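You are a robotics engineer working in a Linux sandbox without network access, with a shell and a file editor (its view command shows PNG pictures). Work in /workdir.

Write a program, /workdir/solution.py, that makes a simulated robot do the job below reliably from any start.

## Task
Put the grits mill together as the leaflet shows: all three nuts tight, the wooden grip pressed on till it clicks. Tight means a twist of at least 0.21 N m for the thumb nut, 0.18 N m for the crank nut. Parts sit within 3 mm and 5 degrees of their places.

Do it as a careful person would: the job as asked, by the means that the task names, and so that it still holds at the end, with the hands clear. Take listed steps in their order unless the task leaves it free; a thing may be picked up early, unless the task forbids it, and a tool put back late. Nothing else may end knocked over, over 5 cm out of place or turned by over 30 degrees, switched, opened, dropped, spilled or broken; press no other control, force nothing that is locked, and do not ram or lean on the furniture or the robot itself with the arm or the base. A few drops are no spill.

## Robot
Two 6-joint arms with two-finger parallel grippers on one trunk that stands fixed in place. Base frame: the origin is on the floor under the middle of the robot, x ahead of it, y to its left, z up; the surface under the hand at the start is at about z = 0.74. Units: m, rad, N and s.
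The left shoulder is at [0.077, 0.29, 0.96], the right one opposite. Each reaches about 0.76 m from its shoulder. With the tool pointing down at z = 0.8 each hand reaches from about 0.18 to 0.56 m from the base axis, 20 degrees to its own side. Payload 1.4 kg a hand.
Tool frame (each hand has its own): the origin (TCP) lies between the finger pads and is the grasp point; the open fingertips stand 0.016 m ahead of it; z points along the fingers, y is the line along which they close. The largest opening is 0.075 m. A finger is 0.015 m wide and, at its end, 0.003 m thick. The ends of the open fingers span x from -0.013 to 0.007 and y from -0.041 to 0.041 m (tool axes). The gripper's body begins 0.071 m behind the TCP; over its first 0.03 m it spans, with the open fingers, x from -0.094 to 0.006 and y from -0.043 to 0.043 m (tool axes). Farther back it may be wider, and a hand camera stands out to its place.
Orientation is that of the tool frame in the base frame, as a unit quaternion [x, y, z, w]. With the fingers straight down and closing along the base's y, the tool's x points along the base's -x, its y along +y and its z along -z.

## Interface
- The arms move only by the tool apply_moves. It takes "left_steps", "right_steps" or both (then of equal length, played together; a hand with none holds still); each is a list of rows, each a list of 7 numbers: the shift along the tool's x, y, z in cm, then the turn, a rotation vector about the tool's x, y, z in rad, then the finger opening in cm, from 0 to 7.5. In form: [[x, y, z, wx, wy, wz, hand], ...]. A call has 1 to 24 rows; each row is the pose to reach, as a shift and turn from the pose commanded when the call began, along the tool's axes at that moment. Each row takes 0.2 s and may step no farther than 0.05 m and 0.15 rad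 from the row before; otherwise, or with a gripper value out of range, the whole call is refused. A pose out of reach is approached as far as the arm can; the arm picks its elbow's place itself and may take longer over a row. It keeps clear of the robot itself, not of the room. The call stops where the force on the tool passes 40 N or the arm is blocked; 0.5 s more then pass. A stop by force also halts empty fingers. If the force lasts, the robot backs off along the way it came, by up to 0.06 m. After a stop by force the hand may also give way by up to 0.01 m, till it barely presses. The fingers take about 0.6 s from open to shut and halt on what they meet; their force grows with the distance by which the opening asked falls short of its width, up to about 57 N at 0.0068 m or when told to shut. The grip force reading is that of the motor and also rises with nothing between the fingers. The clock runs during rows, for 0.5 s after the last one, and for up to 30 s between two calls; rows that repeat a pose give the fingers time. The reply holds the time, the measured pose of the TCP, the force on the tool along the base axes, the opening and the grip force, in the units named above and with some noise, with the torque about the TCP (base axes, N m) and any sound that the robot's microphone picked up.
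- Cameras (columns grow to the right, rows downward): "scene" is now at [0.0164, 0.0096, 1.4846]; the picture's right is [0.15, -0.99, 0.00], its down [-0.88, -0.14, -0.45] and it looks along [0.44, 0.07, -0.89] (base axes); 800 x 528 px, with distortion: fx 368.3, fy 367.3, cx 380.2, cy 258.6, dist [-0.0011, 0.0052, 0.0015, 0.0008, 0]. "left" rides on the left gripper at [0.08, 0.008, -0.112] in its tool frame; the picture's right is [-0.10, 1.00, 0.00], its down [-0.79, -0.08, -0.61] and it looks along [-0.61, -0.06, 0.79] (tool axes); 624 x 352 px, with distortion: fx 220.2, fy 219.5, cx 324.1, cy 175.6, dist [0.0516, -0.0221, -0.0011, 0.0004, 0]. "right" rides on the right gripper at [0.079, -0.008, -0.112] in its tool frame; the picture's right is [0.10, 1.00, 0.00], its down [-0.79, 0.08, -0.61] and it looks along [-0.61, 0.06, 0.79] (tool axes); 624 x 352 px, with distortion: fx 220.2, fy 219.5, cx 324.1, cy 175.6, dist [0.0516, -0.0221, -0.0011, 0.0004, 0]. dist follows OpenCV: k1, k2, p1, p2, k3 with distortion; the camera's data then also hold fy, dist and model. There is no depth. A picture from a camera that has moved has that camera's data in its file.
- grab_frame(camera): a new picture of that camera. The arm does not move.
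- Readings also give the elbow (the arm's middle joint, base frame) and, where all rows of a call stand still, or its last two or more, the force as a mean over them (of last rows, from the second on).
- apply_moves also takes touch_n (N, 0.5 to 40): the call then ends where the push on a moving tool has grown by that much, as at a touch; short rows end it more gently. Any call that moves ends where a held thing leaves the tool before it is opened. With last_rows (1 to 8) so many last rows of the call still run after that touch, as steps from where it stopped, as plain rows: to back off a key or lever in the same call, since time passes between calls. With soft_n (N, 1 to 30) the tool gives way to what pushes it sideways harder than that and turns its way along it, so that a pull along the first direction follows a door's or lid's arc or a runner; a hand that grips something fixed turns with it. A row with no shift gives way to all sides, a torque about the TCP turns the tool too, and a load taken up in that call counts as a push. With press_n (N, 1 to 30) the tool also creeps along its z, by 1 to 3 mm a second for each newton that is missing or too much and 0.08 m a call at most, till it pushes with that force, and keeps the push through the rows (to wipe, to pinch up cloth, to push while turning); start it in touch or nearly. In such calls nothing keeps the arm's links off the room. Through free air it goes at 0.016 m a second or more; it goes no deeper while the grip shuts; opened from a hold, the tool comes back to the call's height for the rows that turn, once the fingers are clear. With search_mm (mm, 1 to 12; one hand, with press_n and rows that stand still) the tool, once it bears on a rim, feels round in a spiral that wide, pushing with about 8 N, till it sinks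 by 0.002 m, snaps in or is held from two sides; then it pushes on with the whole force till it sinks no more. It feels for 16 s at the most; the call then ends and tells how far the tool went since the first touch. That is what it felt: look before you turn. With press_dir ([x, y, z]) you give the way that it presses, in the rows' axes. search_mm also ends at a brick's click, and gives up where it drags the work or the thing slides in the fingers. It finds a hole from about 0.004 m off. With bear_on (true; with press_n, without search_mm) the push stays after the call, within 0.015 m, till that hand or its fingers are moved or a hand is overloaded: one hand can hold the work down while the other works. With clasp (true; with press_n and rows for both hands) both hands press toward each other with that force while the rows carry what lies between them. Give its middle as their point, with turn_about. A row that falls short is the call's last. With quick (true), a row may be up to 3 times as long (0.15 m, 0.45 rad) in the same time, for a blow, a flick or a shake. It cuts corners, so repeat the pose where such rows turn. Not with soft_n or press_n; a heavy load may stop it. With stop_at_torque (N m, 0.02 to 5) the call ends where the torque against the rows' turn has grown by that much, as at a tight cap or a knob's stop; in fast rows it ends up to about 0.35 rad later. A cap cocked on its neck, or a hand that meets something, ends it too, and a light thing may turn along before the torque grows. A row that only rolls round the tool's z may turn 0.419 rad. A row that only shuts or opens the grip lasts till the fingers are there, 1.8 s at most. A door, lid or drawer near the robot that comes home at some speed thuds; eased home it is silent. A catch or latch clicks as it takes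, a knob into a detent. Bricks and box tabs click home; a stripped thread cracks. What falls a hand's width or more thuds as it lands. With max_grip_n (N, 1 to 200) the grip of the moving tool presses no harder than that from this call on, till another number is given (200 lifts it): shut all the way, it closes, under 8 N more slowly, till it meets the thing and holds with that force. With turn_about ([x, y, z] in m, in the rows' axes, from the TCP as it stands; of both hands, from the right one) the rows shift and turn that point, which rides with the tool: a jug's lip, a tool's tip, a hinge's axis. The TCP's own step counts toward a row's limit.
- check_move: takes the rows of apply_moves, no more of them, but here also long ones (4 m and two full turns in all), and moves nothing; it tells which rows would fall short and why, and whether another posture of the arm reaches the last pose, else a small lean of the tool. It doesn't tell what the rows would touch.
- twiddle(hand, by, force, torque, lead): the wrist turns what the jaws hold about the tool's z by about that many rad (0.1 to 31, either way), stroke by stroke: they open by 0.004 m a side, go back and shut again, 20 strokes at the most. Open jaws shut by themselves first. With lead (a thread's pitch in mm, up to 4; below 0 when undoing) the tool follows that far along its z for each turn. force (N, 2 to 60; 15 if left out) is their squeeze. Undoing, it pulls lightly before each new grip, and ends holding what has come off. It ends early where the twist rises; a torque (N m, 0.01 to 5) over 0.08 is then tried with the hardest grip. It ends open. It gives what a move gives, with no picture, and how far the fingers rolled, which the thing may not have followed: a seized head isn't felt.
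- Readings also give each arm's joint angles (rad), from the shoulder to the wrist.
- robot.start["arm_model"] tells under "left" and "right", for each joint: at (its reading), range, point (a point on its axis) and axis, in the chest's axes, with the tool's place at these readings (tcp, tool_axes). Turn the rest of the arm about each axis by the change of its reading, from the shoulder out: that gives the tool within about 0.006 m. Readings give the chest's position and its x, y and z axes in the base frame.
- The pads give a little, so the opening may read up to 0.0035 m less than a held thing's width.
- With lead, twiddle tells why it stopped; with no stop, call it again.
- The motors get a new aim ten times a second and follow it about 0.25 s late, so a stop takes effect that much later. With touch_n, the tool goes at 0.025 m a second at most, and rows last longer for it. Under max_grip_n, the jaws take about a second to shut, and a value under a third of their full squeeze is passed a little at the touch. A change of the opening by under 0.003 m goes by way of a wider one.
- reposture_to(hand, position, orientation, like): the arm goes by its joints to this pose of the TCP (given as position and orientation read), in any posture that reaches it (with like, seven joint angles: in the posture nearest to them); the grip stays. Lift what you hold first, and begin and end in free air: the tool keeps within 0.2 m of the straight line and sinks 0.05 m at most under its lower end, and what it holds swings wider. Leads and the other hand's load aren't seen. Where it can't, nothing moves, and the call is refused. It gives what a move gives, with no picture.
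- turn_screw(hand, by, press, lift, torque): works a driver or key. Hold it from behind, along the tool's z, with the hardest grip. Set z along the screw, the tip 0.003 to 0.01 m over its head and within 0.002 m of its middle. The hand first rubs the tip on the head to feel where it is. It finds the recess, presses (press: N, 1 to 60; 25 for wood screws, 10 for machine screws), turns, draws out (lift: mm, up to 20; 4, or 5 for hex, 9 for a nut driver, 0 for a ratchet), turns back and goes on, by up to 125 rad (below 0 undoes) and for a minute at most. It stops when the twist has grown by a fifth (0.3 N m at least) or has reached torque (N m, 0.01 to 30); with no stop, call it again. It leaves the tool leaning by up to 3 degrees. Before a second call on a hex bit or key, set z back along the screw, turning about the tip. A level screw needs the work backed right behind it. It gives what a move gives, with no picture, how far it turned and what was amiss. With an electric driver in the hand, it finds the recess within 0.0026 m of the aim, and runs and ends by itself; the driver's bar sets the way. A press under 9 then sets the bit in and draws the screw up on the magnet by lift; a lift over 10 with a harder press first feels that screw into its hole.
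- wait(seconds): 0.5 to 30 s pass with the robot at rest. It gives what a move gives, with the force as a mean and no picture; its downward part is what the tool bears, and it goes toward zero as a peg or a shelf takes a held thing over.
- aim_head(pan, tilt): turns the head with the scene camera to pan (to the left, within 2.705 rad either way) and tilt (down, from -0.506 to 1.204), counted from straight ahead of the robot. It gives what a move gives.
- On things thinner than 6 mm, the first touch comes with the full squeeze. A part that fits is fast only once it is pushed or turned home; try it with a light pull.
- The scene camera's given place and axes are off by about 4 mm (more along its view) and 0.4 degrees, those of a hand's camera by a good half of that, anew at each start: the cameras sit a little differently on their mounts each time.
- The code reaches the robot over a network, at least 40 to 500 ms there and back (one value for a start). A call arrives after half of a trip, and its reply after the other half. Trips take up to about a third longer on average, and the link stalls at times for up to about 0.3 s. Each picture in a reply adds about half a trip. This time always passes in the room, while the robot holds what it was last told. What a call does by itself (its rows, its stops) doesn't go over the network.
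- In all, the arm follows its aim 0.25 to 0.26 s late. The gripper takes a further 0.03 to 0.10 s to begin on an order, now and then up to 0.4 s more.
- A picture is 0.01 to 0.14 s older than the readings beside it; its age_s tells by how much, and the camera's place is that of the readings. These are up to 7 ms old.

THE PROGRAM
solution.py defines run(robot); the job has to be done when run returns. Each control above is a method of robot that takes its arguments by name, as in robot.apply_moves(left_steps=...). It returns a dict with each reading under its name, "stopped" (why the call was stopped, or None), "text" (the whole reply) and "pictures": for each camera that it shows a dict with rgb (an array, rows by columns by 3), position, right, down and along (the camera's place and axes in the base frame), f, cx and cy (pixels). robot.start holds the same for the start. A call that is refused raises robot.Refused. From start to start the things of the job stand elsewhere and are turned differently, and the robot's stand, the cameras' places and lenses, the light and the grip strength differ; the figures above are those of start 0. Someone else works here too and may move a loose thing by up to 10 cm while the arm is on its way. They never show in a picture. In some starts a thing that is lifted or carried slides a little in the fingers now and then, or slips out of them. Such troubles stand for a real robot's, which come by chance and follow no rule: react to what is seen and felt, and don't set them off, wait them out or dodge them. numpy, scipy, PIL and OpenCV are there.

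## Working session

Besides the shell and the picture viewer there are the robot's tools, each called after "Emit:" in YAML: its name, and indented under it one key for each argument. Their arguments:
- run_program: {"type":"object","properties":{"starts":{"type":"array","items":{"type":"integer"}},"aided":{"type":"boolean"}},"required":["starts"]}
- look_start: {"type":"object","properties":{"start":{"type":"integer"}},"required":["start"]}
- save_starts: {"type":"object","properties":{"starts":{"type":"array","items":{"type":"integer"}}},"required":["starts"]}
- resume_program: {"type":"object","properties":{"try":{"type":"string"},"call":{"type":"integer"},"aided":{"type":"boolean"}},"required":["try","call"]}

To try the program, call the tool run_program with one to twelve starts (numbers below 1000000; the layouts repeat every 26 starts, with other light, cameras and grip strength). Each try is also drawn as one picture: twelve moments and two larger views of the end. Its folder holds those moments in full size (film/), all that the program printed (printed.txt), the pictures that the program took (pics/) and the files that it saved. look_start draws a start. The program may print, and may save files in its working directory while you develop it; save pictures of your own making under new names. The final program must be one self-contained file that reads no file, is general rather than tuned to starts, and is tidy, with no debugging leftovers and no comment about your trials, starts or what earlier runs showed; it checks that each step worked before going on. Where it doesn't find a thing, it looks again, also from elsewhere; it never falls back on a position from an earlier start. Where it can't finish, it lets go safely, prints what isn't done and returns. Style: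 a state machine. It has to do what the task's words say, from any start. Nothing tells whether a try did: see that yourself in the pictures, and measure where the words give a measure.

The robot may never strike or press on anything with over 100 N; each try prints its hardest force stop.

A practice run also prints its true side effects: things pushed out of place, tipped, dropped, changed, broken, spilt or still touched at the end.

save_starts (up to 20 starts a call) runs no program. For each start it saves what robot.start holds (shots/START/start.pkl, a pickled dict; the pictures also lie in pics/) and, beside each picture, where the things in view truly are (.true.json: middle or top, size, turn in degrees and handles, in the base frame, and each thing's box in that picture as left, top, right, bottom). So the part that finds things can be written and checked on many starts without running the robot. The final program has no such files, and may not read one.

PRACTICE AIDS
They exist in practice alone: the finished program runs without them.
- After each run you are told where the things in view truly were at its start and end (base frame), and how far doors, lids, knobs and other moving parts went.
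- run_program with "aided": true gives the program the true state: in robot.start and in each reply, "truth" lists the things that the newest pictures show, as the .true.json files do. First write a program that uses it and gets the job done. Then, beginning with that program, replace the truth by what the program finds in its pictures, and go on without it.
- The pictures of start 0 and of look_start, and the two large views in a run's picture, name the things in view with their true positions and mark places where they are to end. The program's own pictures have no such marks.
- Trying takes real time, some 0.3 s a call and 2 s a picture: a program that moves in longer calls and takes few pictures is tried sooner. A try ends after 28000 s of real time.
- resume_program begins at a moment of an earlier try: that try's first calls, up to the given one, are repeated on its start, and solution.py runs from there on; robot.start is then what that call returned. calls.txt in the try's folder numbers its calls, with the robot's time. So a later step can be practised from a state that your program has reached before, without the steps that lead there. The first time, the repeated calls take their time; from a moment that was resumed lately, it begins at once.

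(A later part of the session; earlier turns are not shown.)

```bash
cd /workdir/dev; wc src/*.py; cat src/10_base.py src/20_shapes.py src/30_view.py
```

```text
   171    812   5792 src/10_base.py
   256   1699  13289 src/20_shapes.py
   307   1798  15874 src/30_view.py
   179    852   8044 src/40_world.py
   248   1488  13646 src/45_eyes.py
   268   1500  13353 src/50_arm.py
   234   1496  13301 src/60_plan.py
   218   1156  10371 src/65_skills.py
   323   1488  15033 src/70_job.py
  2204  12289 108703 total
"""Put the grits mill together with two arms.

The cameras find every part by its colour and fit a model of its edges to the picture. One
filter holds the poses of the parts together with the errors of the arms and cameras. A planner
picks the hand and the grasp, and sets a part down in between where one grasp cannot do it.
The state machine at the end of the file works through the leaflet and checks each step.

Units are m, rad and N, except in the drawings of the parts, which are in mm.
"""
import copy
import enum
from collections import Counter, namedtuple
from dataclasses import dataclass
from functools import cache, cached_property
from itertools import product

import cv2
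import numpy as np
from numpy.linalg import inv, norm
from scipy.spatial import cKDTree
from scipy.spatial.transform import Rotation

PI = np.pi
TABLE = 0.74
STAND_FRONT, STAND_TOP = 0.16, 0.9
SIDES = {"left": 1.0, "right": -1.0}


class Setback(Exception):
    """A step did not work out."""


# ---------------------------------------------------------------------------- rigid motions

def shift(x=0.0, y=0.0, z=0.0):
    return np.array([[1, 0, 0, x], [0, 1, 0, y], [0, 0, 1, z], [0, 0, 0, 1.0]])


def turn_x(angle):
    c, s = np.cos(angle), np.sin(angle)
    return np.array([[1, 0, 0, 0], [0, c, -s, 0], [0, s, c, 0], [0, 0, 0, 1]])


def turn_y(angle):
    c, s = np.cos(angle), np.sin(angle)
    return np.array([[c, 0, s, 0], [0, 1, 0, 0], [-s, 0, c, 0], [0, 0, 0, 1]])


def turn_z(angle):
    c, s = np.cos(angle), np.sin(angle)
    return np.array([[c, -s, 0, 0], [s, c, 0, 0], [0, 0, 1, 0], [0, 0, 0, 1]])


def spin(centre, angle):
    """A turn about the vertical through centre."""
    return shift(*centre[:2]) @ turn_z(angle) @ shift(-centre[0], -centre[1])


def from_twist(twist):
    pose = shift(*twist[:3])
    pose[:3, :3] = cv2.Rodrigues(np.array(twist[3:], float))[0]
    return pose


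def to_twist(pose):
    return np.r_[pose[:3, 3], Rotation.from_matrix(pose[:3, :3]).as_rotvec()]


def adjoint(pose):
    rotation = pose[:3, :3]
    return np.block([[rotation, np.cross(pose[:3, 3], rotation.T).T],
                     [np.zeros((3, 3)), rotation]])


def apply(pose, points):
    return np.asarray(points) @ pose[:3, :3].T + pose[:3, 3]


def unit(vectors):
    return vectors / np.maximum(norm(vectors, axis=-1, keepdims=True), 1e-18)


def yaw_of(pose):
    return np.arctan2(pose[1, 0], pose[0, 0])


def tilt_of(pose):
    return np.arccos(np.clip(pose[2, 2], -1, 1))


def levelled(pose):
    return shift(*pose[:3, 3]) @ turn_z(yaw_of(pose))


def wrap(angle, period=2 * PI):
    return (angle + period / 2) % period - period / 2


def around(count, period=2 * PI):
    return np.arange(count) * period / count


# ---------------------------------------------------------------------------- the arms' geometry

UPPER_ARM, FOREARM, ELBOW_BEND, WRIST = 0.264, 0.25224, 0.24017, 0.074
WRIST_TO_TOOL = np.array([0.044, 0.0, 0.1664])
JOINT_LOW = np.array([-2.583, -1.535, 0.035, -1.535, 0.035, -2.059])
JOINT_HIGH = np.array([3.019, 2.059, 3.054, 1.535, 3.106, 2.059])


def shoulder(side):
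    return np.array([0.06, 0.3 * SIDES[side], 0.96])


def bearing(side, point):
    """The direction from the arm's first axis to a point."""
    x, y = point[:2] - shoulder(side)[:2]
    return np.arctan2(y, x)


def forward(side, joints):
    """The tool's pose, and the twist about the base origin that each joint gives it."""
    sign = -SIDES[side]
    links = [(shoulder(side), 2, sign, 0), ((0.02, 0, 0), 1, 1, 0), ((0, 0, UPPER_ARM), 1, 1, 0),
             ((-0.06, 0, 0.245), 1, 1, 0), ((0, 0, WRIST), 0, sign, PI / 2),
             ((0, 0, 0), 2, sign, 0)]
    pose, points, axes = np.eye(4), [], []
    for angle, (offset, axis, way, zero) in zip(joints, links):
        pose = pose @ shift(*offset) @ (turn_x, turn_y, turn_z)[axis](way * (angle - zero))
        points.append(pose[:3, 3])
        axes.append(way * pose[:3, axis])
    return pose @ shift(*WRIST_TO_TOOL), np.c_[np.cross(points, axes), axes].T


def inverse(side, poses):
    """The joint angles for tool poses; the arm is stretched where it is too short."""
    sign, axes = -SIDES[side], poses[..., :3, :3]
    x, y, z = np.moveaxis(poses[..., :3, 3] - axes @ WRIST_TO_TOOL - shoulder(side), -1, 0)
    azimuth = np.arctan2(y, x)
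    c, s = np.cos(azimuth)[..., None], np.sin(azimuth)[..., None]
    ahead = c * axes[..., 0, :] + s * axes[..., 1, :]
    aside = c * axes[..., 1, :] - s * axes[..., 0, :]
    pitch = np.arctan2(ahead[..., 2], axes[..., 2, 2]) % (2 * PI)
    lean = -np.arcsin(np.clip(aside[..., 2], -1, 1))
    roll = np.arctan2(aside[..., 0], aside[..., 1])
    out, up = np.hypot(x, y) - 0.02 - WRIST * np.sin(pitch), z - WRIST * np.cos(pitch)
    cosine = (out ** 2 + up ** 2 - UPPER_ARM ** 2 - FOREARM ** 2) / (2 * UPPER_ARM * FOREARM)
    bend = np.arccos(np.clip(cosine, -1, 1))
    lift = np.arctan2(out, up) - np.angle(UPPER_ARM + FOREARM * np.exp(1j * bend))
    elbow = bend + ELBOW_BEND
    return np.stack([sign * azimuth, lift, elbow, pitch - lift - elbow,
                     PI / 2 + sign * lean, sign * roll], -1)


def slack(joints):
    """How far postures are from the joints' ends and from a stretched arm."""
    return np.minimum(np.minimum(joints - JOINT_LOW, JOINT_HIGH - joints).min(-1),
                      (joints[..., 2] - ELBOW_BEND - 0.1) / 2)


def point_rates(side, joints, point):
    """The velocity that each joint gives a point which rides with the tool."""
    twists = forward(side, joints)[1]
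    return twists[:3] + np.cross(twists[3:].T, point).T


def pointing_down(point, yaw, pitch):
    """A tool pose with the fingers down, leaning by pitch toward the direction yaw."""
    return shift(*point) @ turn_z(yaw) @ turn_y(PI - pitch)


# ---------------------------------------------------------------------------- drawings of the parts

class Shape:
    """A solid made of lofts: stacks of rings that run up the outside and down the inside.

    The lofts of the body have the shape's colour, those of the trim any other. With smooth,
    only the outline shows in a picture; otherwise the creases do too.
    """

    def __init__(self, colour, body, trim=(), smooth=False):
        self.colour = colour
        quads, edges = [], []
        for rings in [*body, *trim]:
            here = np.array(rings) / 1000
            above, beside = np.roll(here, -1, 0), np.roll(here, -1, 1)
            across = np.roll(above, -1, 1)
            normal = unit(np.cross(across - here, above - beside))
            quads.append(np.stack([here, beside, across, above, normal], 2).reshape(-1, 5, 3))
            for edge in ([here, beside, normal, np.roll(normal, 1, 0)],
                         [above, here, normal, np.roll(normal, 1, 1)]):
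                edges.append(np.stack(edge, 2).reshape(-1, 4, 3))
        self.quads, self.normals = np.vstack(quads)[:, :4], np.vstack(quads)[:, 4]
        self.is_trim = np.arange(len(self.quads)) >= sum(map(len, quads[:len(body)]))
        start, end, left, right = np.vstack(edges).transpose(1, 0, 2)
        length, along = norm(end - start, axis=1), unit(end - start)
        bend = np.arctan2((np.cross(left, right) * along).sum(1), (left * right).sum(1))
        shows = (length > 1e-4) & ((bend > 0.01) | (bend < -0.5))
        counts = np.where(shows, np.ceil(length / 0.002), 0).astype(int)
        edge = np.repeat(np.arange(len(start)), counts)
        share = (np.arange(len(edge)) - (np.cumsum(counts) - counts)[edge] + 0.5) / counts[edge]
        self.points = start[edge] + (end - start)[edge] * share[:, None]
        self.steps = (end - start)[edge] / counts[edge, None]
        self.left, self.right, self.convex = left[edge], right[edge], bend[edge] > 0
        self.sharp = np.abs(bend[edge]) > (1.3 if smooth else 0.5)
        self.centre = (self.points.min(0) + self.points.max(0)) / 2
        self.radius = norm((self.points - self.centre)[:, :2], axis=1).max()
        self.height = self.points[:, 2].max()

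    @cache
    def cloud(self, spacing):
        """Points all over the surface."""
        patches = []
        for a, b, c, d in self.quads:
            u, v = (np.linspace(0, 1, int(size / spacing) + 2)[:, None]
                    for size in (max(norm(b - a), norm(c - d)), norm(d - a)))
            low, high = a + (b - a) * u, d + (c - d) * u
            patches.append((low + (high - low) * v[:, None]).reshape(-1, 3))
        points = np.vstack(patches)
        return points[np.unique(points // spacing, axis=0, return_index=True)[1]]


def circle(radius, z, count=24, x=0):
    angle = around(count)
    return np.c_[x + radius * np.cos(angle), radius * np.sin(angle), np.full(count, z)]


def hexagon(flats, z, count=24):
    return circle(flats / 2 / np.cos(around(count) % (PI / 3) - PI / 6), z, count)


def lathe(profile, count=24, x=0):
    return [circle(max(radius, 0.01), z, count, x) for radius, z in profile]


def oblong(x0, x1, half, corner, z):
    centres = [(x1 - corner, half - corner), (x0 + corner, half - corner),
               (x0 + corner, corner - half), (x1 - corner, corner - half)]
    return np.array([(x + corner * np.cos(angle), y + corner * np.sin(angle), z)
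                     for k, (x, y) in enumerate(centres)
                     for angle in (k + np.linspace(0, 1, 5)) * PI / 2])


def plate(x0, x1, half, corner, z0, z1, hole_x=0.0, hole=0.01):
    return [oblong(x0, x1, half, corner, z) for z in (z0, z1)] + [
        oblong(hole_x - hole, hole_x + hole, hole, 0.99 * hole, z) for z in (z1, z0)]


def finger(sign):
    """One finger, with its pad in the plane y = 0."""
    levels = [-70.5, -12.7, 0, 14.1]
    columns = [-84, -30.2, -18.3, -5.5], [5.3] * 4, [4.3, 0.9, 0, 0], [31.6, 7.6, 5.2, 2.7]
    sections = [(-20, -19.9, 10, 10.1, levels[0])]
    sections += [(*(np.interp(z, levels, column) for column in columns), z)
                 for z in (-70.5, -40, -12.7, -6, 0, 7, 14.1)]
    sections += [(-2, -1.9, 1, 1.1, levels[-1])]
    return Shape("black", [[np.array([[back, inner, z], [front, inner, z], [front, outer, z],
                                      [back, outer, z]])[::sign] * [1, sign, 1]
                            for back, front, inner, outer, z in sections]])


SHAPES = {
    "board": Shape("white", [plate(-125, 125, 150, 12, 0, 10)]),
    "socket": Shape("white", [lathe([(7, 0), (13.6, 0), (13.6, 30), (7, 30)])]),
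    "base": Shape(
        "red",
        [plate(-100, 100, 72, 22, 5, 13), lathe([(0, 13), (39.7, 13), (39.7, 33), (0, 33)], 48)]
        + [lathe([(0, 13), (8.5, 13), (8.5, 82.3), (0, 82.3)], x=x) for x in (-78, 78)],
        [[hexagon(25, 33), hexagon(25, 44.6), circle(6, 44.6), circle(6, 33)],
         lathe([(0, 0), (5, 0), (5, 5), (0, 5)], 6)]
        + [lathe([(0, 82.3), (3.8, 82.3), (3.8, 96), (2.8, 97), (0, 97)], 16, x)
           for x in (-78, 78)]),
    "pan": Shape("grey", [lathe([(41, 0), (63.6, 0), (66.1, 22), (63.7, 22), (61.2, 2.5),
                                 (43.4, 2.5), (43.4, 18), (41, 18)], 48)]),
    "bed stone": Shape("grey", [lathe([(19, 0), (45, 0), (45, 19.7), (19, 19.7)], 48)],
                       [lathe([(7.2, 10), (19, 10), (19, 19.7), (12, 19.7), (12, 34), (7.2, 34)])]),
    "spindle": Shape("steel", [lathe([(0, 0), (4.5, 0), (6, 2), (6, 48), (7.7, 48), (7.7, 68.6),
                                      (6, 69.6), (6, 126), (5.4, 126), (5.4, 136), (3.9, 136),
                                      (3.9, 142), (2.9, 143), (0, 143)], 16)]),
    "runner stone": Shape("sand", [lathe([(21, 0), (45, 0), (45, 21.3), (21, 21.3)], 48)],
                          [lathe([(7.6, 14), (14, 14), (14, 38), (7.6, 38)])]),
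    "case": Shape(
        "cream",
        [lathe([(48, 0), (51, 0), (51, 45.3), (26.4, 45.7), (26.4, 58), (22.6, 58), (22.6, 42.7),
                (48, 42.3)], 48),
         plate(49, 91, 12, 0.2, 42.8, 48, 78, 4.4), plate(-91, -49, 12, 0.2, 42.8, 48, -78, 4.4)]),
    "thumb nut": Shape("brass", [lathe([(4.1, 0), (7.3, 0), (7.3, 5.3), (13.8, 5.3), (13.8, 15),
                                        (4.1, 15)])]),
    "hopper": Shape("copper", [lathe([(19.2, 0), (21.4, 0), (21.4, 12.2), (26.8, 12.2),
                                      (26.8, 15.2), (21.4, 15.2), (21.4, 16), (43, 41.7), (43, 54),
                                      (40.4, 54), (40.4, 42.7), (19.2, 17)], 36)]),
    "crank": Shape("black", [lathe([(5.4, 0), (12, 0), (12, 9.7), (5.4, 9.7)]),
                             plate(10, 84, 6, 0.01, 0.7, 9.1, 40),
                             lathe([(0, 0), (9, 0), (9, 9.7), (3.8, 9.7), (3.8, 27), (2.8, 28),
                                    (0, 28)], x=84)]),
    "crank nut": Shape("black", [lathe([(0, 10), (5.2, 10), (5.2, 0), (12.5, 0), (12.5, 12.8),
                                        (10.2, 16), (0, 16)])], smooth=True),
    "grip": Shape("walnut", [lathe([(0, 20), (4.2, 20), (4.2, 0), (10.6, 0), (10.6, 18.6),
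                                    (13, 29.4), (13, 32), (9.3, 41), (0, 41)])], smooth=True),
    "finger+": finger(1),
    "finger-": finger(-1),
    "stand": Shape("black", [plate(0, 160, 460, 1, 880, 890)]),
    "palm": Shape("black", [plate(-94, 7, 62, 1, -135, -66)]),
}

# The range of log(R/G), log(B/G) and log(G) of each colour, beside the boards' white.
COLOURS = {
    "white": [(-0.03, 0.03), (-0.04, 0.03), (-0.5, 0.3)],
    "wood": [(0.08, 0.28), (-0.38, -0.19), (-1.2, 0.3)],
    "red": [(0.42, 1.1), (-0.17, 0.05), (-1.9, -0.5)],
    "copper": [(0.37, 0.8), (-0.52, -0.22), (-1.9, -0.3)],
    "brass": [(0.08, 0.42), (-1.2, -0.47), (-1.6, 0.1)],
    "walnut": [(0.2, 0.42), (-0.28, -0.1), (-1.8, -0.85)],
    "sand": [(0.1, 0.17), (-0.19, -0.1), (-1.0, -0.1)],
    "cream": [(0.0, 0.07), (-0.17, -0.075), (-0.8, 0.1)],
    "grey": [(-0.02, 0.06), (-0.08, 0.04), (-1.2, -0.42)],
    "steel": [(-0.02, 0.08), (-0.1, 0.04), (-0.9, -0.3)],
    "black": [(-0.05, 0.1), (-0.1, 0.1), (-2.5, -0.85)],
}


def kind_of(name):
    return name.rstrip(" 12")


def shape_of(name):
    return SHAPES[kind_of(name)]


# A place for the fingers: they come down the frame's z and close along its y, or turned from
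# that in so many even steps.
Hold = namedtuple("Hold", "frame width turns", defaults=[1])
# A tight spot on a part's way down: the height of the part's underside there, whether a hexagon
# has to match, and how far up the part the opening lies.
Gate = namedtuple("Gate", "height keyed mouth", defaults=[False, 0.0])


def from_all_sides(top, side, bottom, width):
    """Holds across a small round part, at these heights for a hand from its top, side or bottom."""
< truncated lines 351-462 >
... = np.array(picture.get("dist", np.zeros(5)), float)
        left, _, right = np.linalg.svd(np.c_[picture["right"], picture["down"], picture["along"]])
        self.given = shift(*picture["position"])
        self.given[:3, :3] = left @ right
        self.image = cv2.GaussianBlur(np.asarray(picture["rgb"], np.float32), (0, 0), 0.5)
        self.size = np.array(self.image.shape[1::-1])
        self.cover = np.full(self.image.shape[:2], 9, np.float32)   # depth of what is in the way
        self.white = np.zeros(3, np.float32)
        self.colour_maps = {}
        self.scores = {}        # how well it bears out each thing that was fitted to it

    def project(self, points):
        flat = np.clip(points[..., :2] / np.maximum(points[..., 2:], 1e-3), -9, 9)
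        k1, k2, p1, p2, _ = self.lens
        r2 = np.minimum((flat ** 2).sum(-1, keepdims=True), 3.0)
        bent = flat * (1 + k1 * r2 + k2 * r2 ** 2 + 2 * flat @ [[p2], [p1]]) + r2 * [p2, p1]
        return bent * self.focal + self.middle

    def ray(self, pixel):
        ray = np.r_[(pixel - self.middle) / self.focal, 1]
        for _ in range(4):
            ray[:2] += (pixel - self.project(ray)) / self.focal
        return ray

    def sample(self, image, pixels):
        spot = np.clip(np.round(pixels).astype(int), 0, self.size - 1)
        return image[spot[..., 1], spot[..., 0]]

    def shows(self, points):
        pixels = self.project(points)
        inside = ((pixels > 3) & (pixels < self.size - 4)).all(-1) & (points[..., 2] > 0.02)
        return inside & (points[..., 2] < self.sample(self.cover, pixels))

    def fullness(self, shape, pose):
        """1 for a shape that is mostly in sight, falling to 0 for a hidden one."""
        return min(1.0, np.sqrt(self.shows(apply(pose, shape.points[::5])).mean() / 0.8))

    def hide_behind(self, items):
        quads = np.vstack([apply(pose, shape.quads[facing(shape, pose)]) for shape, pose in items])
        quads = quads[quads[..., 2].min(1) > 0.01]
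        depth = quads[..., 2].min(1)
        order = np.argsort(-depth)
        layer = paint(np.full_like(self.cover, 9), self.project(quads[order]), depth[order] + 0.002)
        self.cover = np.minimum(self.cover, cv2.erode(layer, np.ones((5, 5))))

    def hide_balls(self, centres, radii):
        for centre, radius in zip(centres, radii):
            if centre[2] > radius:
                ring = circle(radius, 0, 12) @ np.roll(np.linalg.svd([centre])[2], -1, 0)
                paint(self.cover, [self.project(centre + ring)], [0])

    @cached_property
    def tones(self):
        red, green, blue = cv2.split(np.log(cv2.GaussianBlur(self.image, (0, 0), 0.6) + 8))
        return cv2.merge([red - green, blue - green, green])

    def likeness(self, colour):
        """How well each pixel has a colour, from 0 to 1."""
        if colour not in self.colour_maps:
            low, high = np.array(COLOURS[colour], np.float32).T + self.white
            off = (self.tones - np.clip(self.tones, low, high)) / np.float32([0.03, 0.035, 0.15])
            self.colour_maps[colour] = np.exp(-(off ** 2).sum(2))
        return self.colour_maps[colour]

    @cached_property
    def edge_maps(self):
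        """How plainly an edge runs near each pixel, for eight directions of its normal."""
        soft = cv2.GaussianBlur(self.image, (0, 0), 0.7)
        down, right = np.gradient(soft, axis=(0, 1)) / (soft.mean(2, keepdims=True) + 25)
        power = (down ** 2 + right ** 2).sum(2) + 1e-9
        maps = []
        for angle in around(8, PI):
            share = ((right * np.cos(angle) + down * np.sin(angle)) ** 2).sum(2) / power
            maps.append(cv2.GaussianBlur(share ** 3 * power / (power + 0.04 ** 2), (0, 0), 1.0))
        return np.array(maps, np.float32)

    def outlines(self, items, gap=2.5):
        """The edges that show of each (shape, pose), as points about gap pixels apart."""
        fronts = [facing(shape, pose) for shape, pose in items]
        quads = np.vstack([apply(pose, shape.quads[front])
                           for (shape, pose), front in zip(items, fronts)])
        planes = np.vstack([shape.normals[front] @ pose[:3, :3].T
                            for (shape, pose), front in zip(items, fronts)])
        ahead = quads[..., 2].min(1) > 0.005
        quads, planes = quads[ahead], planes[ahead]
        found = []
        for shape, pose in items:
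            sight = shape.points - inv(pose)[:3, 3]
            left, right = (sight * shape.left).sum(1) < 0, (sight * shape.right).sum(1) < 0
            contour = (left != right) & shape.convex
            index = np.flatnonzero(contour | (left & right & shape.sharp))
            points = apply(pose, shape.points[index])
            pixels = self.project(points)
            along = self.project(points + shape.steps[index] @ pose[:3, :3].T) - pixels
            keep = np.diff(np.cumsum(norm(along, axis=1)) // gap, prepend=0) > 0
            keep &= self.shows(points)
            outward = unit(shape.left[index] + shape.right[index]) @ pose[:3, :3].T
            lifted = points + 0.0002 * outward - 0.0012 * unit(points)
            keep[keep] = ~self.behind(lifted[keep], quads, planes)
            found.append(Outline(points[keep], pixels[keep], unit(along[keep, ::-1]) * [1, -1],
                                 np.where(contour[index[keep]], 1.0, 0.4)))
        return found

    @staticmethod
    def behind(points, quads, planes):
        spots, corners = points[:, :2] / points[:, 2:], quads[..., :2] / quads[..., 2:]
        (x0, y0), (x1, y1), (x, y) = corners.min(1).T, corners.max(1).T, spots.T[..., None]
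        point, quad = np.nonzero((x >= x0) & (x <= x1) & (y >= y0) & (y <= y1))
        a = corners[quad] - spots[point, None]
        b = np.roll(a, -1, 1)
        within = (a[..., 0] * b[..., 1] <= a[..., 1] * b[..., 0]).all(1)
        beyond = (planes[quad] * (points[point] - quads[quad, 0])).sum(1) < -1e-5
        return np.bincount(point[within & beyond], minlength=len(points)) > 0

    def edges_near(self, outline, reach):
        """The offsets and strengths of the five plainest edges across each point of an outline."""
        offsets = np.arange(-reach - 1, reach + 1.01, 0.5)
        line = outline.pixels[:, None] + outline.normals[:, None] * offsets[:, None]
        along = outline.normals[:, None, ::-1] * [-1, 1]
        profile = np.mean([cv2.remap(self.image, (line + step * along).astype(np.float32), None,
                                     cv2.INTER_CUBIC, borderMode=cv2.BORDER_REPLICATE)
                           for step in (-1.2, 0, 1.2)], axis=0)
        slope = norm(profile[:, 2:] - profile[:, :-2], axis=2)
        before, here, after = slope[:, :-2], slope[:, 1:-1], slope[:, 2:]
        at = offsets[2:-2] + 0.25 * (before - after) / np.minimum(before - 2 * here + after, -1e-6)
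        peak = (here >= before) & (here > after)
        power = (peak * here / (profile[:, 2:-2].mean(2) + 25)) ** 2
        best = np.argsort(-power, 1)[:, :5]
        return (np.take_along_axis(at * peak, best, 1),
                np.take_along_axis(power / (power + 0.06 ** 2), best, 1))

    def support(self, outline):
        """How much of an outline the picture bears out, and how much there is of it."""
        if len(outline.points) == 0:
            return 0.0, 0.0
        offsets, strength = self.edges_near(outline, 2)
        return (strength * np.exp(-offsets ** 2)).max(1) @ outline.weights, outline.weights.sum()

    def colour_match(self, shape, pose, reach):
        """The shape's colour inside its outline less that outside, for each shift up to reach."""
        front = facing(shape, pose)
        pixels = np.clip(self.project(apply(pose, shape.quads[front])), -50, self.size + 50)
        low = pixels.min((0, 1)).astype(int) - 6
        size = pixels.max((0, 1)).astype(int) + 7 - low
        drawn = paint(np.zeros(size[::-1], np.uint8), pixels - low, 1 + shape.is_trim[front])
        inside = (drawn == 1) & (cv2.erode(drawn, np.ones((2, 2))) > 0)
        outside = (drawn == 0) & (cv2.dilate(drawn, np.ones((9, 9))) > 0)
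        crop = np.c_[np.eye(2), reach - low]
        seen = (self.cover > apply(pose, shape.centre)[2]).astype(np.float32)
        seen, like = (cv2.warpAffine(image, crop, tuple(map(int, size + 2 * reach)))
                      for image in (seen, self.likeness(shape.colour)))
        means = []
        for mask in (inside.astype(np.float32), outside.astype(np.float32)):
            total, count = (cv2.matchTemplate(image, mask, cv2.TM_CCORR)
                            for image in (like * seen, seen))
            means.append(total / np.maximum(count, 0.4 * mask.sum() + 1))
        return means[0] - 0.8 * means[1]

    def best_shift(self, shape, pose, reach):
        """The shift in pixels that best lays a shape on the picture, and how well it does."""
        extent = norm(np.ptp(self.project(apply(pose, shape.points[::10])), axis=0))
        outline = self.outlines([(shape, pose)], max(2.5, extent / 20))[0]
        edges = np.zeros((2 * reach + 1,) * 2, np.float32)
        angles = np.arctan2(outline.normals[:, 1], outline.normals[:, 0])
        for pixel, angle, weight in zip(outline.pixels, angles, outline.weights):
            edge_map = self.edge_maps[round(angle * 8 / PI) % 8]
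            edges += weight * cv2.getRectSubPix(edge_map, edges.shape, tuple(pixel))
        score = edges / (outline.weights.sum() + 3) + self.colour_match(shape, pose, reach)
        _, best, _, where = cv2.minMaxLoc(score)
        return np.array(where) - reach, best


# ---------------------------------------------------------------------------- the filter

COARSE, FINE = (12, 9, 6, 4, 2.5, 1.5, 1, 0.7), (4, 2.5, 1.5, 1, 0.7)


class Estimate:
    """A tree of uncertain frames with one joint covariance.

    Each node has six unknowns: a twist of its frame, or for an arm the errors of its joints.
    """

    def __init__(self, joints=()):
        self.parent, self.frame, self.slot = {}, {}, {}
        self.joints, self.joint_errors = joints, {side: np.zeros(6) for side in joints}
        self.covariance = np.zeros((0, 0))

    def fork(self):
        """A copy that goes on following the same joint readings."""
        return copy.deepcopy(self, {id(self.joints): self.joints})

    def put(self, name, parent, frame, spread=0.0):
        """Set a node anew; spread holds the deviations of its twist."""
        if name not in self.slot:
            self.slot[name] = slice(len(self.covariance), len(self.covariance) + 6)
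            self.covariance = np.pad(self.covariance, (0, 6))
        self.parent[name], self.frame[name] = parent, frame
        self.covariance[self.slot[name]] = self.covariance[:, self.slot[name]] = 0
        self.loosen(name, spread)

    def loosen(self, name, spread, axes=np.eye(4)):
        """Add doubt along and about axes, which are given in the node's frame."""
        scaled = adjoint(axes) * spread
        self.covariance[self.slot[name], self.slot[name]] += scaled @ scaled.T

    def locate(self, name):
        """A node's pose, and the twist that each unknown gives it."""
        if name is None:
            return np.eye(4), np.zeros((6, len(self.covariance)))
        pose, rates = self.locate(self.parent[name])
        if name in self.joints:
            tool, twists = forward(name, self.joints[name] + self.joint_errors[name])
            rates[:, self.slot[name]] = adjoint(pose) @ twists
            return pose @ tool, rates
        pose = pose @ self.frame[name]
        rates[:, self.slot[name]] = adjoint(pose)
        return pose, rates

    def pose(self, name):
        return self.locate(name)[0]

    def outlines(self, view, names):
        to_camera = inv(self.pose(view.camera))
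        return view.outlines([(shape_of(name), to_camera @ self.pose(name)) for name in names])

    def fit(self, view, names, widths):
        """Draw the named things onto the picture's edges, looking less widely each round."""
        count = len(self.covariance)
        moved, after = np.zeros(count), self.covariance
        for width in widths:
            outlines = self.outlines(view, names)
            outline = Outline(*map(np.concatenate, zip(*outlines)))
            if len(outline.points) == 0:
                break
            slopes = np.vstack([self.slopes(view, *pair) for pair in zip(names, outlines)])
            offsets, strength = view.edges_near(outline, int(2.5 * width + 2))
            strength = strength ** 2 * outline.weights[:, None]
            step = np.zeros(count)
            for sigma in width * np.array([1, 0.8, 0.65]):
                share = strength * np.exp(-((offsets - (slopes @ step)[:, None]) / sigma) ** 2 / 2)
                share /= (share.sum(1, keepdims=True) + 0.15) * 2.5 * (sigma ** 2 + 0.1)
                information = (slopes.T * share.sum(1)) @ slopes
                gain = inv(np.eye(count) + self.covariance @ information)
                step = gain @ (self.covariance @ (slopes.T @ (share * offsets).sum(1)) - moved)
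                after = gain @ self.covariance
            self.move(step)
            moved += step
        self.covariance = (after + after.T) / 2

    def shift_onto(self, view, name, reach):
        """Make a first rough step toward the place in the picture that suits a thing best."""
        outline = self.outlines(view, [name])[0]
        if len(outline.points) > 8:
            pose = inv(self.pose(view.camera)) @ self.pose(name)
            offsets = outline.normals @ view.best_shift(shape_of(name), pose, reach)[0]
            slopes = self.slopes(view, name, outline)
            pull = self.covariance @ slopes.T * 2 / len(offsets)
            self.move(np.linalg.solve(np.eye(len(pull)) + pull @ slopes, pull @ offsets))

    def raise_point(self, name, point, rise):
        """Take into account that a point of a thing lies higher than believed."""
        slope = np.array([0, 0, 1, point[1], -point[0], 0]) @ self.locate(name)[1]
        pull = self.covariance @ slope
        gain = pull / (slope @ pull + 0.0004 ** 2)
        self.move(gain * rise)
        self.covariance = self.covariance - np.outer(gain, pull)

    def slopes(self, view, name, outline):
        """How far each unknown moves each point of an outline along its normal, in pixels."""
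        camera, camera_rates = self.locate(view.camera)
        moved = view.project(outline.points[:, None] + 1e-6 * np.eye(3)) - outline.pixels[:, None]
        pull = (moved * outline.normals[:, None]).sum(2) @ camera[:3, :3].T / 1e-6
        wrench = np.c_[pull, np.cross(apply(camera, outline.points), pull)]
        return wrench @ (self.locate(name)[1] - camera_rates)

    def move(self, step):
        for name, slot in self.slot.items():
            if name in self.joints:
                self.joint_errors[name] = self.joint_errors[name] + step[slot]
            else:
                self.frame[name] = self.frame[name] @ from_twist(step[slot])
```

```bash
cd /workdir/dev; cat src/40_world.py src/45_eyes.py
```

```text
# ---------------------------------------------------------------------------- what is where

class Link:
    """The robot and its newest readings."""

    def __init__(self, robot):
        self.robot, self.joints, self.clicked = robot, {}, False
        self.adrift = set(SIDES)        # the arms whose commanded pose is not known
        self.note(robot.start)

    def note(self, reading):
        self.reading = reading
        sounds = reading.get("text", "").partition("heard:")[2]
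        self.clicked = (self.clicked or "click" in sounds or "snap" in sounds) and "pop" not in sounds
        for side in SIDES:
            self.joints[side] = np.delete(reading[f"{side}_joint angles"], 2)
        return reading

    def call(self, control, **arguments):
        try:
            return self.note(getattr(self.robot, control)(**arguments))
        except self.robot.Refused as refusal:
            raise Setback(f"{control} was refused: {refusal}") from refusal

    def picture(self, camera):
        return self.robot.grab_frame(camera=camera)["pictures"][camera]


class Obstacles:
    """A cloud of points, the table, the robot's stand and any wall beside the table."""
    FAR = 0.08

    def __init__(self, cloud, table):
        self.tree, self.table = cKDTree(cloud, balanced_tree=False), table

    def distance(self, points):
        x, y, z = np.moveaxis(points, -1, 0)
        walls = np.minimum(self.table.left - y, y - self.table.right)
        stand = np.hypot(np.maximum(x - STAND_FRONT, 0), np.maximum(z - STAND_TOP, 0))
        things = self.tree.query(points, eps=0.05, distance_upper_bound=self.FAR)[0]
        return np.min([things, stand, walls, z - TABLE], axis=0)


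CELL = 0.004
GRID = np.dstack(np.meshgrid(np.arange(0.13, 0.95, CELL), np.arange(-0.8, 0.85, CELL),
                             indexing="ij"))


def at_height(spots, z):
    return np.concatenate([spots, np.full((*spots.shape[:-1], 1), z)], -1)


class Table:
    """The table's edges. At the back it ends where the leaflet or a wall stands on it."""

    def __init__(self, cells):
        xs, ys = GRID[:, 0, 0], GRID[0, :, 1]
        self.front = xs[cells.mean(1) > 0.1].min()
        self.right, self.left = ys[cells.mean(0) > 0.1][[0, -1]]
        self.back = np.c_[(cells * xs[:, None]).max(0), ys][(ys > self.right + 0.03)
                                                            & (ys < self.left - 0.03)]
        self.cloud = np.vstack([at_height(self.back + (0.45 * height, 0), TABLE + height)
                                for height in np.arange(0, 0.3, 0.01)])

    def inset(self, spots):
        """How far spots lie from the nearest edge."""
        x, y = spots[..., 0], spots[..., 1]
        back = np.interp(y, self.back[:, 1], self.back[:, 0])
        return np.min([x - self.front, back - x, y - self.right, self.left - y], axis=0)


def put_thing(estimate, name, parent, pose, spread, axes=None):
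    """Set a thing at a pose, with doubt along axes that are level through its middle if not given."""
    if axes is None:
        axes = shift(*apply(pose, shape_of(name).centre))
    estimate.put(name, parent, inv(estimate.pose(parent)) @ pose)
    estimate.loosen(name, spread, inv(pose) @ axes)
    if not part_of(name).period:
        roll = estimate.slot[name].stop - 1
        estimate.covariance[roll] = estimate.covariance[:, roll] = 0


class World:
    """Where the things and the arms truly are, as far as the pictures have shown it."""

    def __init__(self, link):
        self.link = link
        self.estimate = estimate = Estimate(link.joints)
        self.things, self.mill = [], []
        self.held = {}
        self.mounts = {}
        self.table = Table(np.ones(GRID.shape[:2], bool))
        estimate.put("head", None, np.eye(4))
        estimate.put("scene camera", "head", np.eye(4), (0.004, 0.004, 0.006, 0.007, 0.007, 0.007))
        for side in SIDES:
            given = View(side, link.reading["pictures"][side]).given
            self.mounts[side] = inv(forward(side, link.joints[side])[0]) @ given
            estimate.put(f"{side} foot", None, np.eye(4))
            estimate.loosen(f"{side} foot", [0.005] * 3 + [0.004] * 3, shift(*shoulder(side)))
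            estimate.put(side, f"{side} foot", None, (0.006, 0.005, 0.005, 0.03, 0.03, 0.03))
            estimate.put(f"{side} hand", side, np.eye(4))
            estimate.put(f"{side} camera", f"{side} hand", self.mounts[side],
                         (0.0025, 0.0025, 0.003, 0.004, 0.004, 0.004))

    def pose(self, name):
        return self.estimate.pose(name)

    def middle(self, name):
        return apply(self.pose(name), shape_of(name).centre)

    def seat(self, name):
        return self.pose(part_of(name).host) @ seat_on_host(name)

    def off_seat(self, name):
        """A part's pose, counted from its seat."""
        return inv(self.seat(name)) @ self.pose(name)

    def height(self, name):
        return part_of(name).seat + self.off_seat(name)[2, 3]

    def put(self, name, parent, pose, spread, axes=None):
        put_thing(self.estimate, name, parent, pose, spread, axes)
        if name not in self.things:
            self.things.append(name)

    def forget(self, name):
        self.things = [thing for thing in self.things if thing != name]

    def loose(self):
        return [name for name in self.things
                if name in LEAFLET and name not in [*self.mill, *self.held.values()]]

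    def obstacles(self, without=(), hands=()):
        """What is in the way: the things that nobody holds, and hands at the given poses."""
        clouds = [apply(self.pose(name), shape_of(name).cloud(0.003)) for name in self.things
                  if name not in [*without, *self.held.values()]]
        balls, ways = hand_balls(0.04)[:, None], unit(np.array(list(product((-1, 0, 1), repeat=3))))
        clouds += [apply(hand, balls[..., :3] + balls[..., 3:] * ways).reshape(-1, 3)
                   for hand in hands]
        return Obstacles(np.vstack([self.table.cloud, *clouds]), self.table)

    def ground(self, name, points):
        """The height of what would bear the named thing at each point."""
        height = np.full(points.shape[:-1], TABLE)
        for slab in self.things:
            if kind_of(slab) in SLABS and name in LEAFLET:
                *halves, top = SLABS[kind_of(slab)]
                over = (np.abs(apply(inv(self.pose(slab)), points)[..., :2]) < halves).all(-1)
                height[over] = TABLE + top
        return height

    def resting(self, name, pose, spot=None):
        """A pose let down onto the ground, with the thing's middle over spot."""
        if spot is not None:
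            pose = shift(*(spot[:2] - apply(pose, shape_of(name).centre)[:2])) @ pose
        points = apply(pose, shape_of(name).points)
        return shift(z=(self.ground(name, points) - points[:, 2]).max()) @ pose

    def hovering(self, name, pose):
        """How far a tilted thing is from touching what would have to prop it up."""
        points = apply(pose, shape_of(name).points)
        ground = self.ground(name, points)
        gaps = [(points[:, 2] - level)[ground == level].min() for level in np.unique(ground)]
        askew = min(abs(tilt_of(pose) - abs(rest)) for rest in part_of(name).rests)
        return min(2 * shape_of(name).radius * askew, np.ptp(gaps) or np.inf)

    def settle(self, name):
        """Take into account that a loose thing touches the ground."""
        points = apply(self.pose(name), shape_of(name).points)
        lowest = points[:, 2].argmin()
        drop = self.ground(name, points)[lowest] - points[lowest, 2]
        if abs(drop) < 0.005:
            self.estimate.raise_point(name, points[lowest], drop)

    def downhill(self, name, spot, margin):
        """The way that the ground falls under a thing at a spot; zero where it is level."""
        ring = circle(shape_of(name).radius + margin, 0)
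        heights = self.ground(name, ring + np.r_[spot[:2], TABLE])
        return unit((heights.max() - heights) @ ring)
# ---------------------------------------------------------------------------- finding things

Guess = namedtuple("Guess", "score pose spread doubt")
FLAT = (0.012, 0.012, 0.0007, 0.003, 0.003, 0.2)
UNEVEN = (0.012, 0.012, 0.002, 0.2, 0.2, 0.2)
UPRIGHT = (0.002, 0.002, 0.001, 0.02, 0.02, 0)
FINGERS = ["finger+", "finger-"]
PLAIN_ENOUGH = 0.85
BORNE_OUT = 0.35
FARTHEST = 0.8


class Eyes:
    """Takes pictures and brings the world into line with them."""

    def __init__(self, world):
        self.world, self.link, self.whites = world, world.link, {}

    def take_picture(self, camera):
        """A new picture, with the robot's hands masked."""
        world, estimate = self.world, self.world.estimate
        view = View(f"{camera} camera", self.link.picture(camera))
        if camera == "scene":
            estimate.put("head", None, view.given, [0.0003] * 3 + [0.001] * 3)
            view.hide_behind([(SHAPES["stand"], self.seen(view, None))])
        else:
            self.link.joints[camera] = inverse(camera, view.given @ inv(world.mounts[camera]))
            hand, half = f"{camera} hand", self.link.reading[f"{camera}_grip_width"] / 2
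            estimate.put(hand, camera, np.eye(4), [0.0006] * 3 + [0.003] * 3)
            for name, way in zip(FINGERS, (1, -1)):
                estimate.put(name, hand, shift(y=way * half), [0.0003] * 3 + [0] * 3)
            view.hide_behind([(SHAPES["palm"], inv(estimate.frame[view.camera]))])
        for side in set(SIDES) - {camera}:
            balls = hand_balls(0.05)
            view.hide_balls(apply(self.seen(view, side), balls[:, :3]), balls[:, 3])
        view.white = self.whites.get(view.camera, self.whites.get("scene camera", view.white))
        return view

    def seen(self, view, name):
        """A thing's pose in the camera's frame."""
        return inv(self.world.pose(view.camera)) @ self.world.pose(name)

    def in_view(self, view, names):
        return [name for name in names
                if view.shows(apply(self.seen(view, name), shape_of(name).points[::7])).any()]

    def masked(self, view, names):
        """The same picture, less what the named things cover."""
        view = copy.copy(view)
        items = [(shape_of(name), self.seen(view, name)) for name in self.in_view(view, names)]
        if items:
            view.hide_behind(items)
        return view

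    def clear_for(self, view, names):
        """The same picture, less what covers the named things."""
        return self.masked(view, [name for name in self.world.things if name not in names + BOARDS])

    def balance_white(self, view, points):
        """Take the brightest of some points on the boards or the table as white."""
        points = apply(inv(self.world.pose(view.camera)), points)
        tones = view.sample(view.tones, view.project(points[view.shows(points)]))
        if len(tones) > 200:
            bright = tones[np.argsort(tones[:, 2])[int(0.7 * len(tones)):int(0.92 * len(tones))]]
            view.white = self.whites[view.camera] = np.median(bright, axis=0)
            view.colour_maps.clear()

    def find_table(self, view):
        points = apply(inv(self.world.pose(view.camera)), at_height(GRID, TABLE))
        wood = view.sample(view.likeness("wood"), view.project(points)) * view.shows(points)
        cells = cv2.morphologyEx((cv2.blur(wood, (3, 3)) > 0.4).astype(np.uint8), cv2.MORPH_OPEN,
                                 np.ones((3, 3)))
        _, labels, stats, _ = cv2.connectedComponentsWithStats(cells)
        cells *= (stats[:, cv2.CC_STAT_AREA] > 1500)[labels]
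        if cells.mean() < 0.15:
            raise Setback("the table is not to be seen")
        self.world.table = Table(cv2.morphologyEx(cells, cv2.MORPH_CLOSE, np.ones((1, 45)),
                                                  borderValue=0) | cells)

    @staticmethod
    def scores(estimate, view, names):
        """How well the edges and colours of a picture bear out each thing; None if it hardly shows."""
        scores = {}
        for name, outline in zip(names, estimate.outlines(view, names)):
            borne, total = view.support(outline)
            scores[name] = borne / (total + 2) if total > 5 else None
        return scores

    def colour_spots(self, view, name, near):
        """The places on the table with the most of a thing's colour."""
        world, shape = self.world, shape_of(name)
        points = apply(inv(world.pose(view.camera)),
                       at_height(GRID, TABLE + 0.005 + min(shape.centre[2], 0.025)))
        like = view.sample(view.likeness(shape.colour), view.project(points))
        inset = np.maximum(world.table.inset(GRID), world.table.inset(GRID + (0.05, 0)))
        like *= view.shows(points) & (inset > -0.02) & (GRID[..., 0] < FARTHEST)
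        coarse = max(1, int(shape.radius / CELL / 12))
        like = cv2.blur(like, (coarse, coarse))[::coarse, ::coarse]
        spots, size = GRID[::coarse, ::coarse], 0.55 * max(shape.radius, 0.012) / CELL / coarse
        blob = sum(weight * cv2.GaussianBlur(like, (0, 0), blur, borderType=cv2.BORDER_CONSTANT)
                   for weight, blur in ((1, size), (-0.7, 2 * size)))
        peaks = (blob > 0.02) & (blob == cv2.dilate(blob, np.ones((9, 9))))
        peaks &= self.is_open(name, spots, near)
        simple = len(part_of(name).rests) == 1 and not part_of(name).period
        return spots[peaks][np.argsort(-blob[peaks])[:14 if simple else 5]]

    def is_open(self, name, spots, near):
        """Whether a thing may be at each spot: close enough, and not where another one is."""
        world, possible = self.world, np.ones(spots.shape[:-1], bool)
        if near is not None:
            possible &= norm(spots - near[:2], axis=-1) < 0.16
        for other in world.things:
            rivals = kind_of(name) == kind_of(other) or (name in LEAFLET and other in LEAFLET)
            if other != name and rivals and other not in world.held.values():
                room = max(shape_of(other).radius * (0.3 if other == "crank" else 0.55), 0.015)
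                possible &= norm(spots - world.middle(other)[:2], axis=-1) > room
        return possible

    def ways_to_lie(self, name, spot):
        """The turns in which a thing may lie at a spot, each with its spread and doubt."""
        part, downhill = part_of(name), self.world.downhill(name, spot, 0.012)
        leans = [0] + [share * part.leans for share in (0.05, 0.45, 0.85)] * bool(downhill.any())
        for rest, lean in product(part.rests, sorted(set(leans))):
            leaning = from_twist(np.r_[0, 0, 0, lean * np.cross((0, 0, 1), downhill)])
            period = part.period or 2 * PI * (abs(np.sin(rest)) > 0.1)
            for yaw in around(max(1, round(period / (0.26 if part.period else 0.52))), period):
                yield (leaning @ turn_z(yaw) @ turn_x(rest), UNEVEN if lean else FLAT,
                       0.02 * bool(lean) + 0.01 * lean + 0.06 * bool(rest) + 0.001 * rest)

    def rough_guess(self, view, name, spot, turn, spread, doubt):
        world, shape = self.world, shape_of(name)
        camera = world.pose(view.camera)
        pose = world.resting(name, turn, spot)
        middle = apply(inv(camera) @ pose, shape.centre)
        reach = min(int((0.4 * shape.radius + 0.008) * view.focal[0] / norm(middle)), 90) + 1
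        offset, score = view.best_shift(shape, inv(camera) @ pose, reach)
        ray = camera[:3, :3] @ view.ray(view.project(middle) + offset)
        for _ in range(2):
            drop = apply(pose, shape.centre)[2] - camera[2, 3]
            pose = world.resting(name, turn, camera[:3, 3] + ray * drop / min(ray[2], -0.1))
        return Guess(score * view.fullness(shape, inv(camera) @ pose) - doubt, pose, spread, doubt)

    def refined(self, view, name, guess):
        trial, shape = Estimate(), shape_of(name)
        trial.put(view.camera, None, self.world.pose(view.camera), [0.001] * 3 + [0.004] * 3)
        put_thing(trial, name, None, guess.pose, guess.spread)
        size = shape.radius / norm((guess.pose - trial.pose(view.camera))[:3, 3]) * view.focal[0]
        trial.fit(view, [name], [width for width in COARSE if width < max(size / 6, 2)] + [0.7])
        pose = trial.pose(name)
        seen = inv(trial.pose(view.camera)) @ pose
        score = (1.3 * (self.scores(trial, view, [name])[name] or 0)
                 + 0.7 * view.colour_match(shape, seen, 0)[0, 0])
        if guess.spread is UNEVEN:
            score -= 40 * np.clip(self.world.hovering(name, pose) - 0.002, 0, 0.004)
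        return guess._replace(score=score * view.fullness(shape, seen) - guess.doubt, pose=pose)

    def misses(self, view, name):
        """Whether a thing's place is in plain sight, and the thing does not show there."""
        view = self.clear_for(view, [name])
        guess = Guess(0, self.world.pose(name), (0.002, 0.002, 0.001, 0.02, 0.02, 0.02), 0)
        share = view.fullness(shape_of(name), self.seen(view, name))
        return share > 0.6 and self.refined(view, name, guess).score < 0.85 * PLAIN_ENOUGH * share

    def recognise(self, view, name, near=None, likely=()):
        """Look for a thing, at its likely poses and wherever its colour shows."""
        world = self.world
        view, guesses = self.clear_for(view, [name]), []
        for spot in self.colour_spots(view, name, near):
            rough = [self.rough_guess(view, name, spot, *way)
                     for way in self.ways_to_lie(name, spot)]
            rough.sort(key=lambda guess: -guess.score)
            best_of_kind = {guess.doubt: guess for guess in reversed(rough[3:])}
            guesses += rough[:3] + list(best_of_kind.values())
        top = max([guess.score for guess in guesses], default=0)
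        guesses = [guess for guess in guesses if guess.score > top - 0.3]
        guesses = [self.refined(view, name, guess) for guess in [*guesses, *likely]]
        best = max(guesses, key=lambda guess: guess.score, default=None)
        if best is None or best.score < PLAIN_ENOUGH:
            return False
        pose = best.pose
        if best.spread is FLAT:
            pose = world.resting(name, levelled(pose) if tilt_of(pose) < 0.1 else pose)
        if name in world.mill and abs(wrap(yaw_of(pose) - yaw_of(world.pose(name)))) > PI / 2:
            pose = pose @ turn_z(PI)
        if name == "crank nut" and self.is_reversed(view, pose):
            pose = pose @ shift(z=shape_of(name).height) @ turn_x(PI)
        world.put(name, None, pose, best.spread)
        world.estimate.fit(view, [name], FINE[1:])
        if name in LEAFLET:
            world.settle(name)
        return True

    def is_reversed(self, view, pose):
        """Whether the crank nut's dark hole shows where its cap should, or the other way round."""
        seen = inv(self.world.pose(view.camera)) @ pose
        facing_away = unit(seen[:3, 3]) @ seen[:3, 2]
        rings = [circle(radius, 0.016 * (facing_away < 0)) for radius in (0.002, 0.008)]
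        middle, rim = view.sample(view.tones, view.project(apply(seen, rings)))[..., 2]
        hole = np.median(middle) < np.quantile(rim, 0.35) - 0.13
        return abs(facing_away) > 0.5 and norm(seen[:3, 3]) < 0.35 and hole != (facing_away > 0)

    def fit(self, view, names, widths=COARSE):
        """Fit those of the named things that the picture bears out; gives their scores."""
        world = self.world
        view = self.clear_for(view, names)
        names, doubtful = self.in_view(view, names), {}
        while names:
            trial = world.estimate.fork()
            trial.fit(view, names, widths)
            scores = self.scores(trial, view, names)
            poor = {name: score for name, score in scores.items()
                    if score is not None and score < BORNE_OUT}
            if not poor:
                world.estimate = trial
                return scores | doubtful
            doubtful |= poor
            names = [name for name in names if name not in poor]
        return doubtful

    def follow(self, view, name, spread, axes=np.eye(4), turns=(0,)):
        """Catch up with a thing that may have jumped; tells whether it was found."""
        view, before = self.clear_for(view, [name]), self.world.estimate
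        best = self.scores(before, view, [name])[name] or 0
        for turn in turns:
            trial = before.fork()
            trial.frame[name] = trial.frame[name] @ turn_z(turn)
            trial.loosen(name, spread, axes)
            trial.shift_onto(view, name, 25)
            trial.fit(view, [name], COARSE[2:])
            score = self.scores(trial, view, [name])[name] or 0
            if score > best + 0.07 * (self.world.estimate is before):
                self.world.estimate, best = trial, score
        return best > BORNE_OUT

    def look(self, camera, also=()):
        """Take a picture with a hand and place it by the boards, the mill and the fingers."""
        world = self.world
        view = self.take_picture(camera)
        names = [name for name in world.things
                 if name in [*BOARDS, *world.mill, world.held.get(camera), *also]] + FINGERS
        if view.camera not in self.whites:
            world.estimate.fit(view, FINGERS, COARSE[2:])
            world.estimate.shift_onto(self.masked(view, FINGERS), "base", 45)
        view.scores = self.fit(view, names, COARSE[2 * (view.camera in self.whites):])
        if view.camera not in self.whites:
            self.balance_white(view, np.vstack([apply(world.pose(name), shape_of(name).cloud(0.01))
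                                                for name in BOARDS]))
        return self.masked(view, FINGERS)
```

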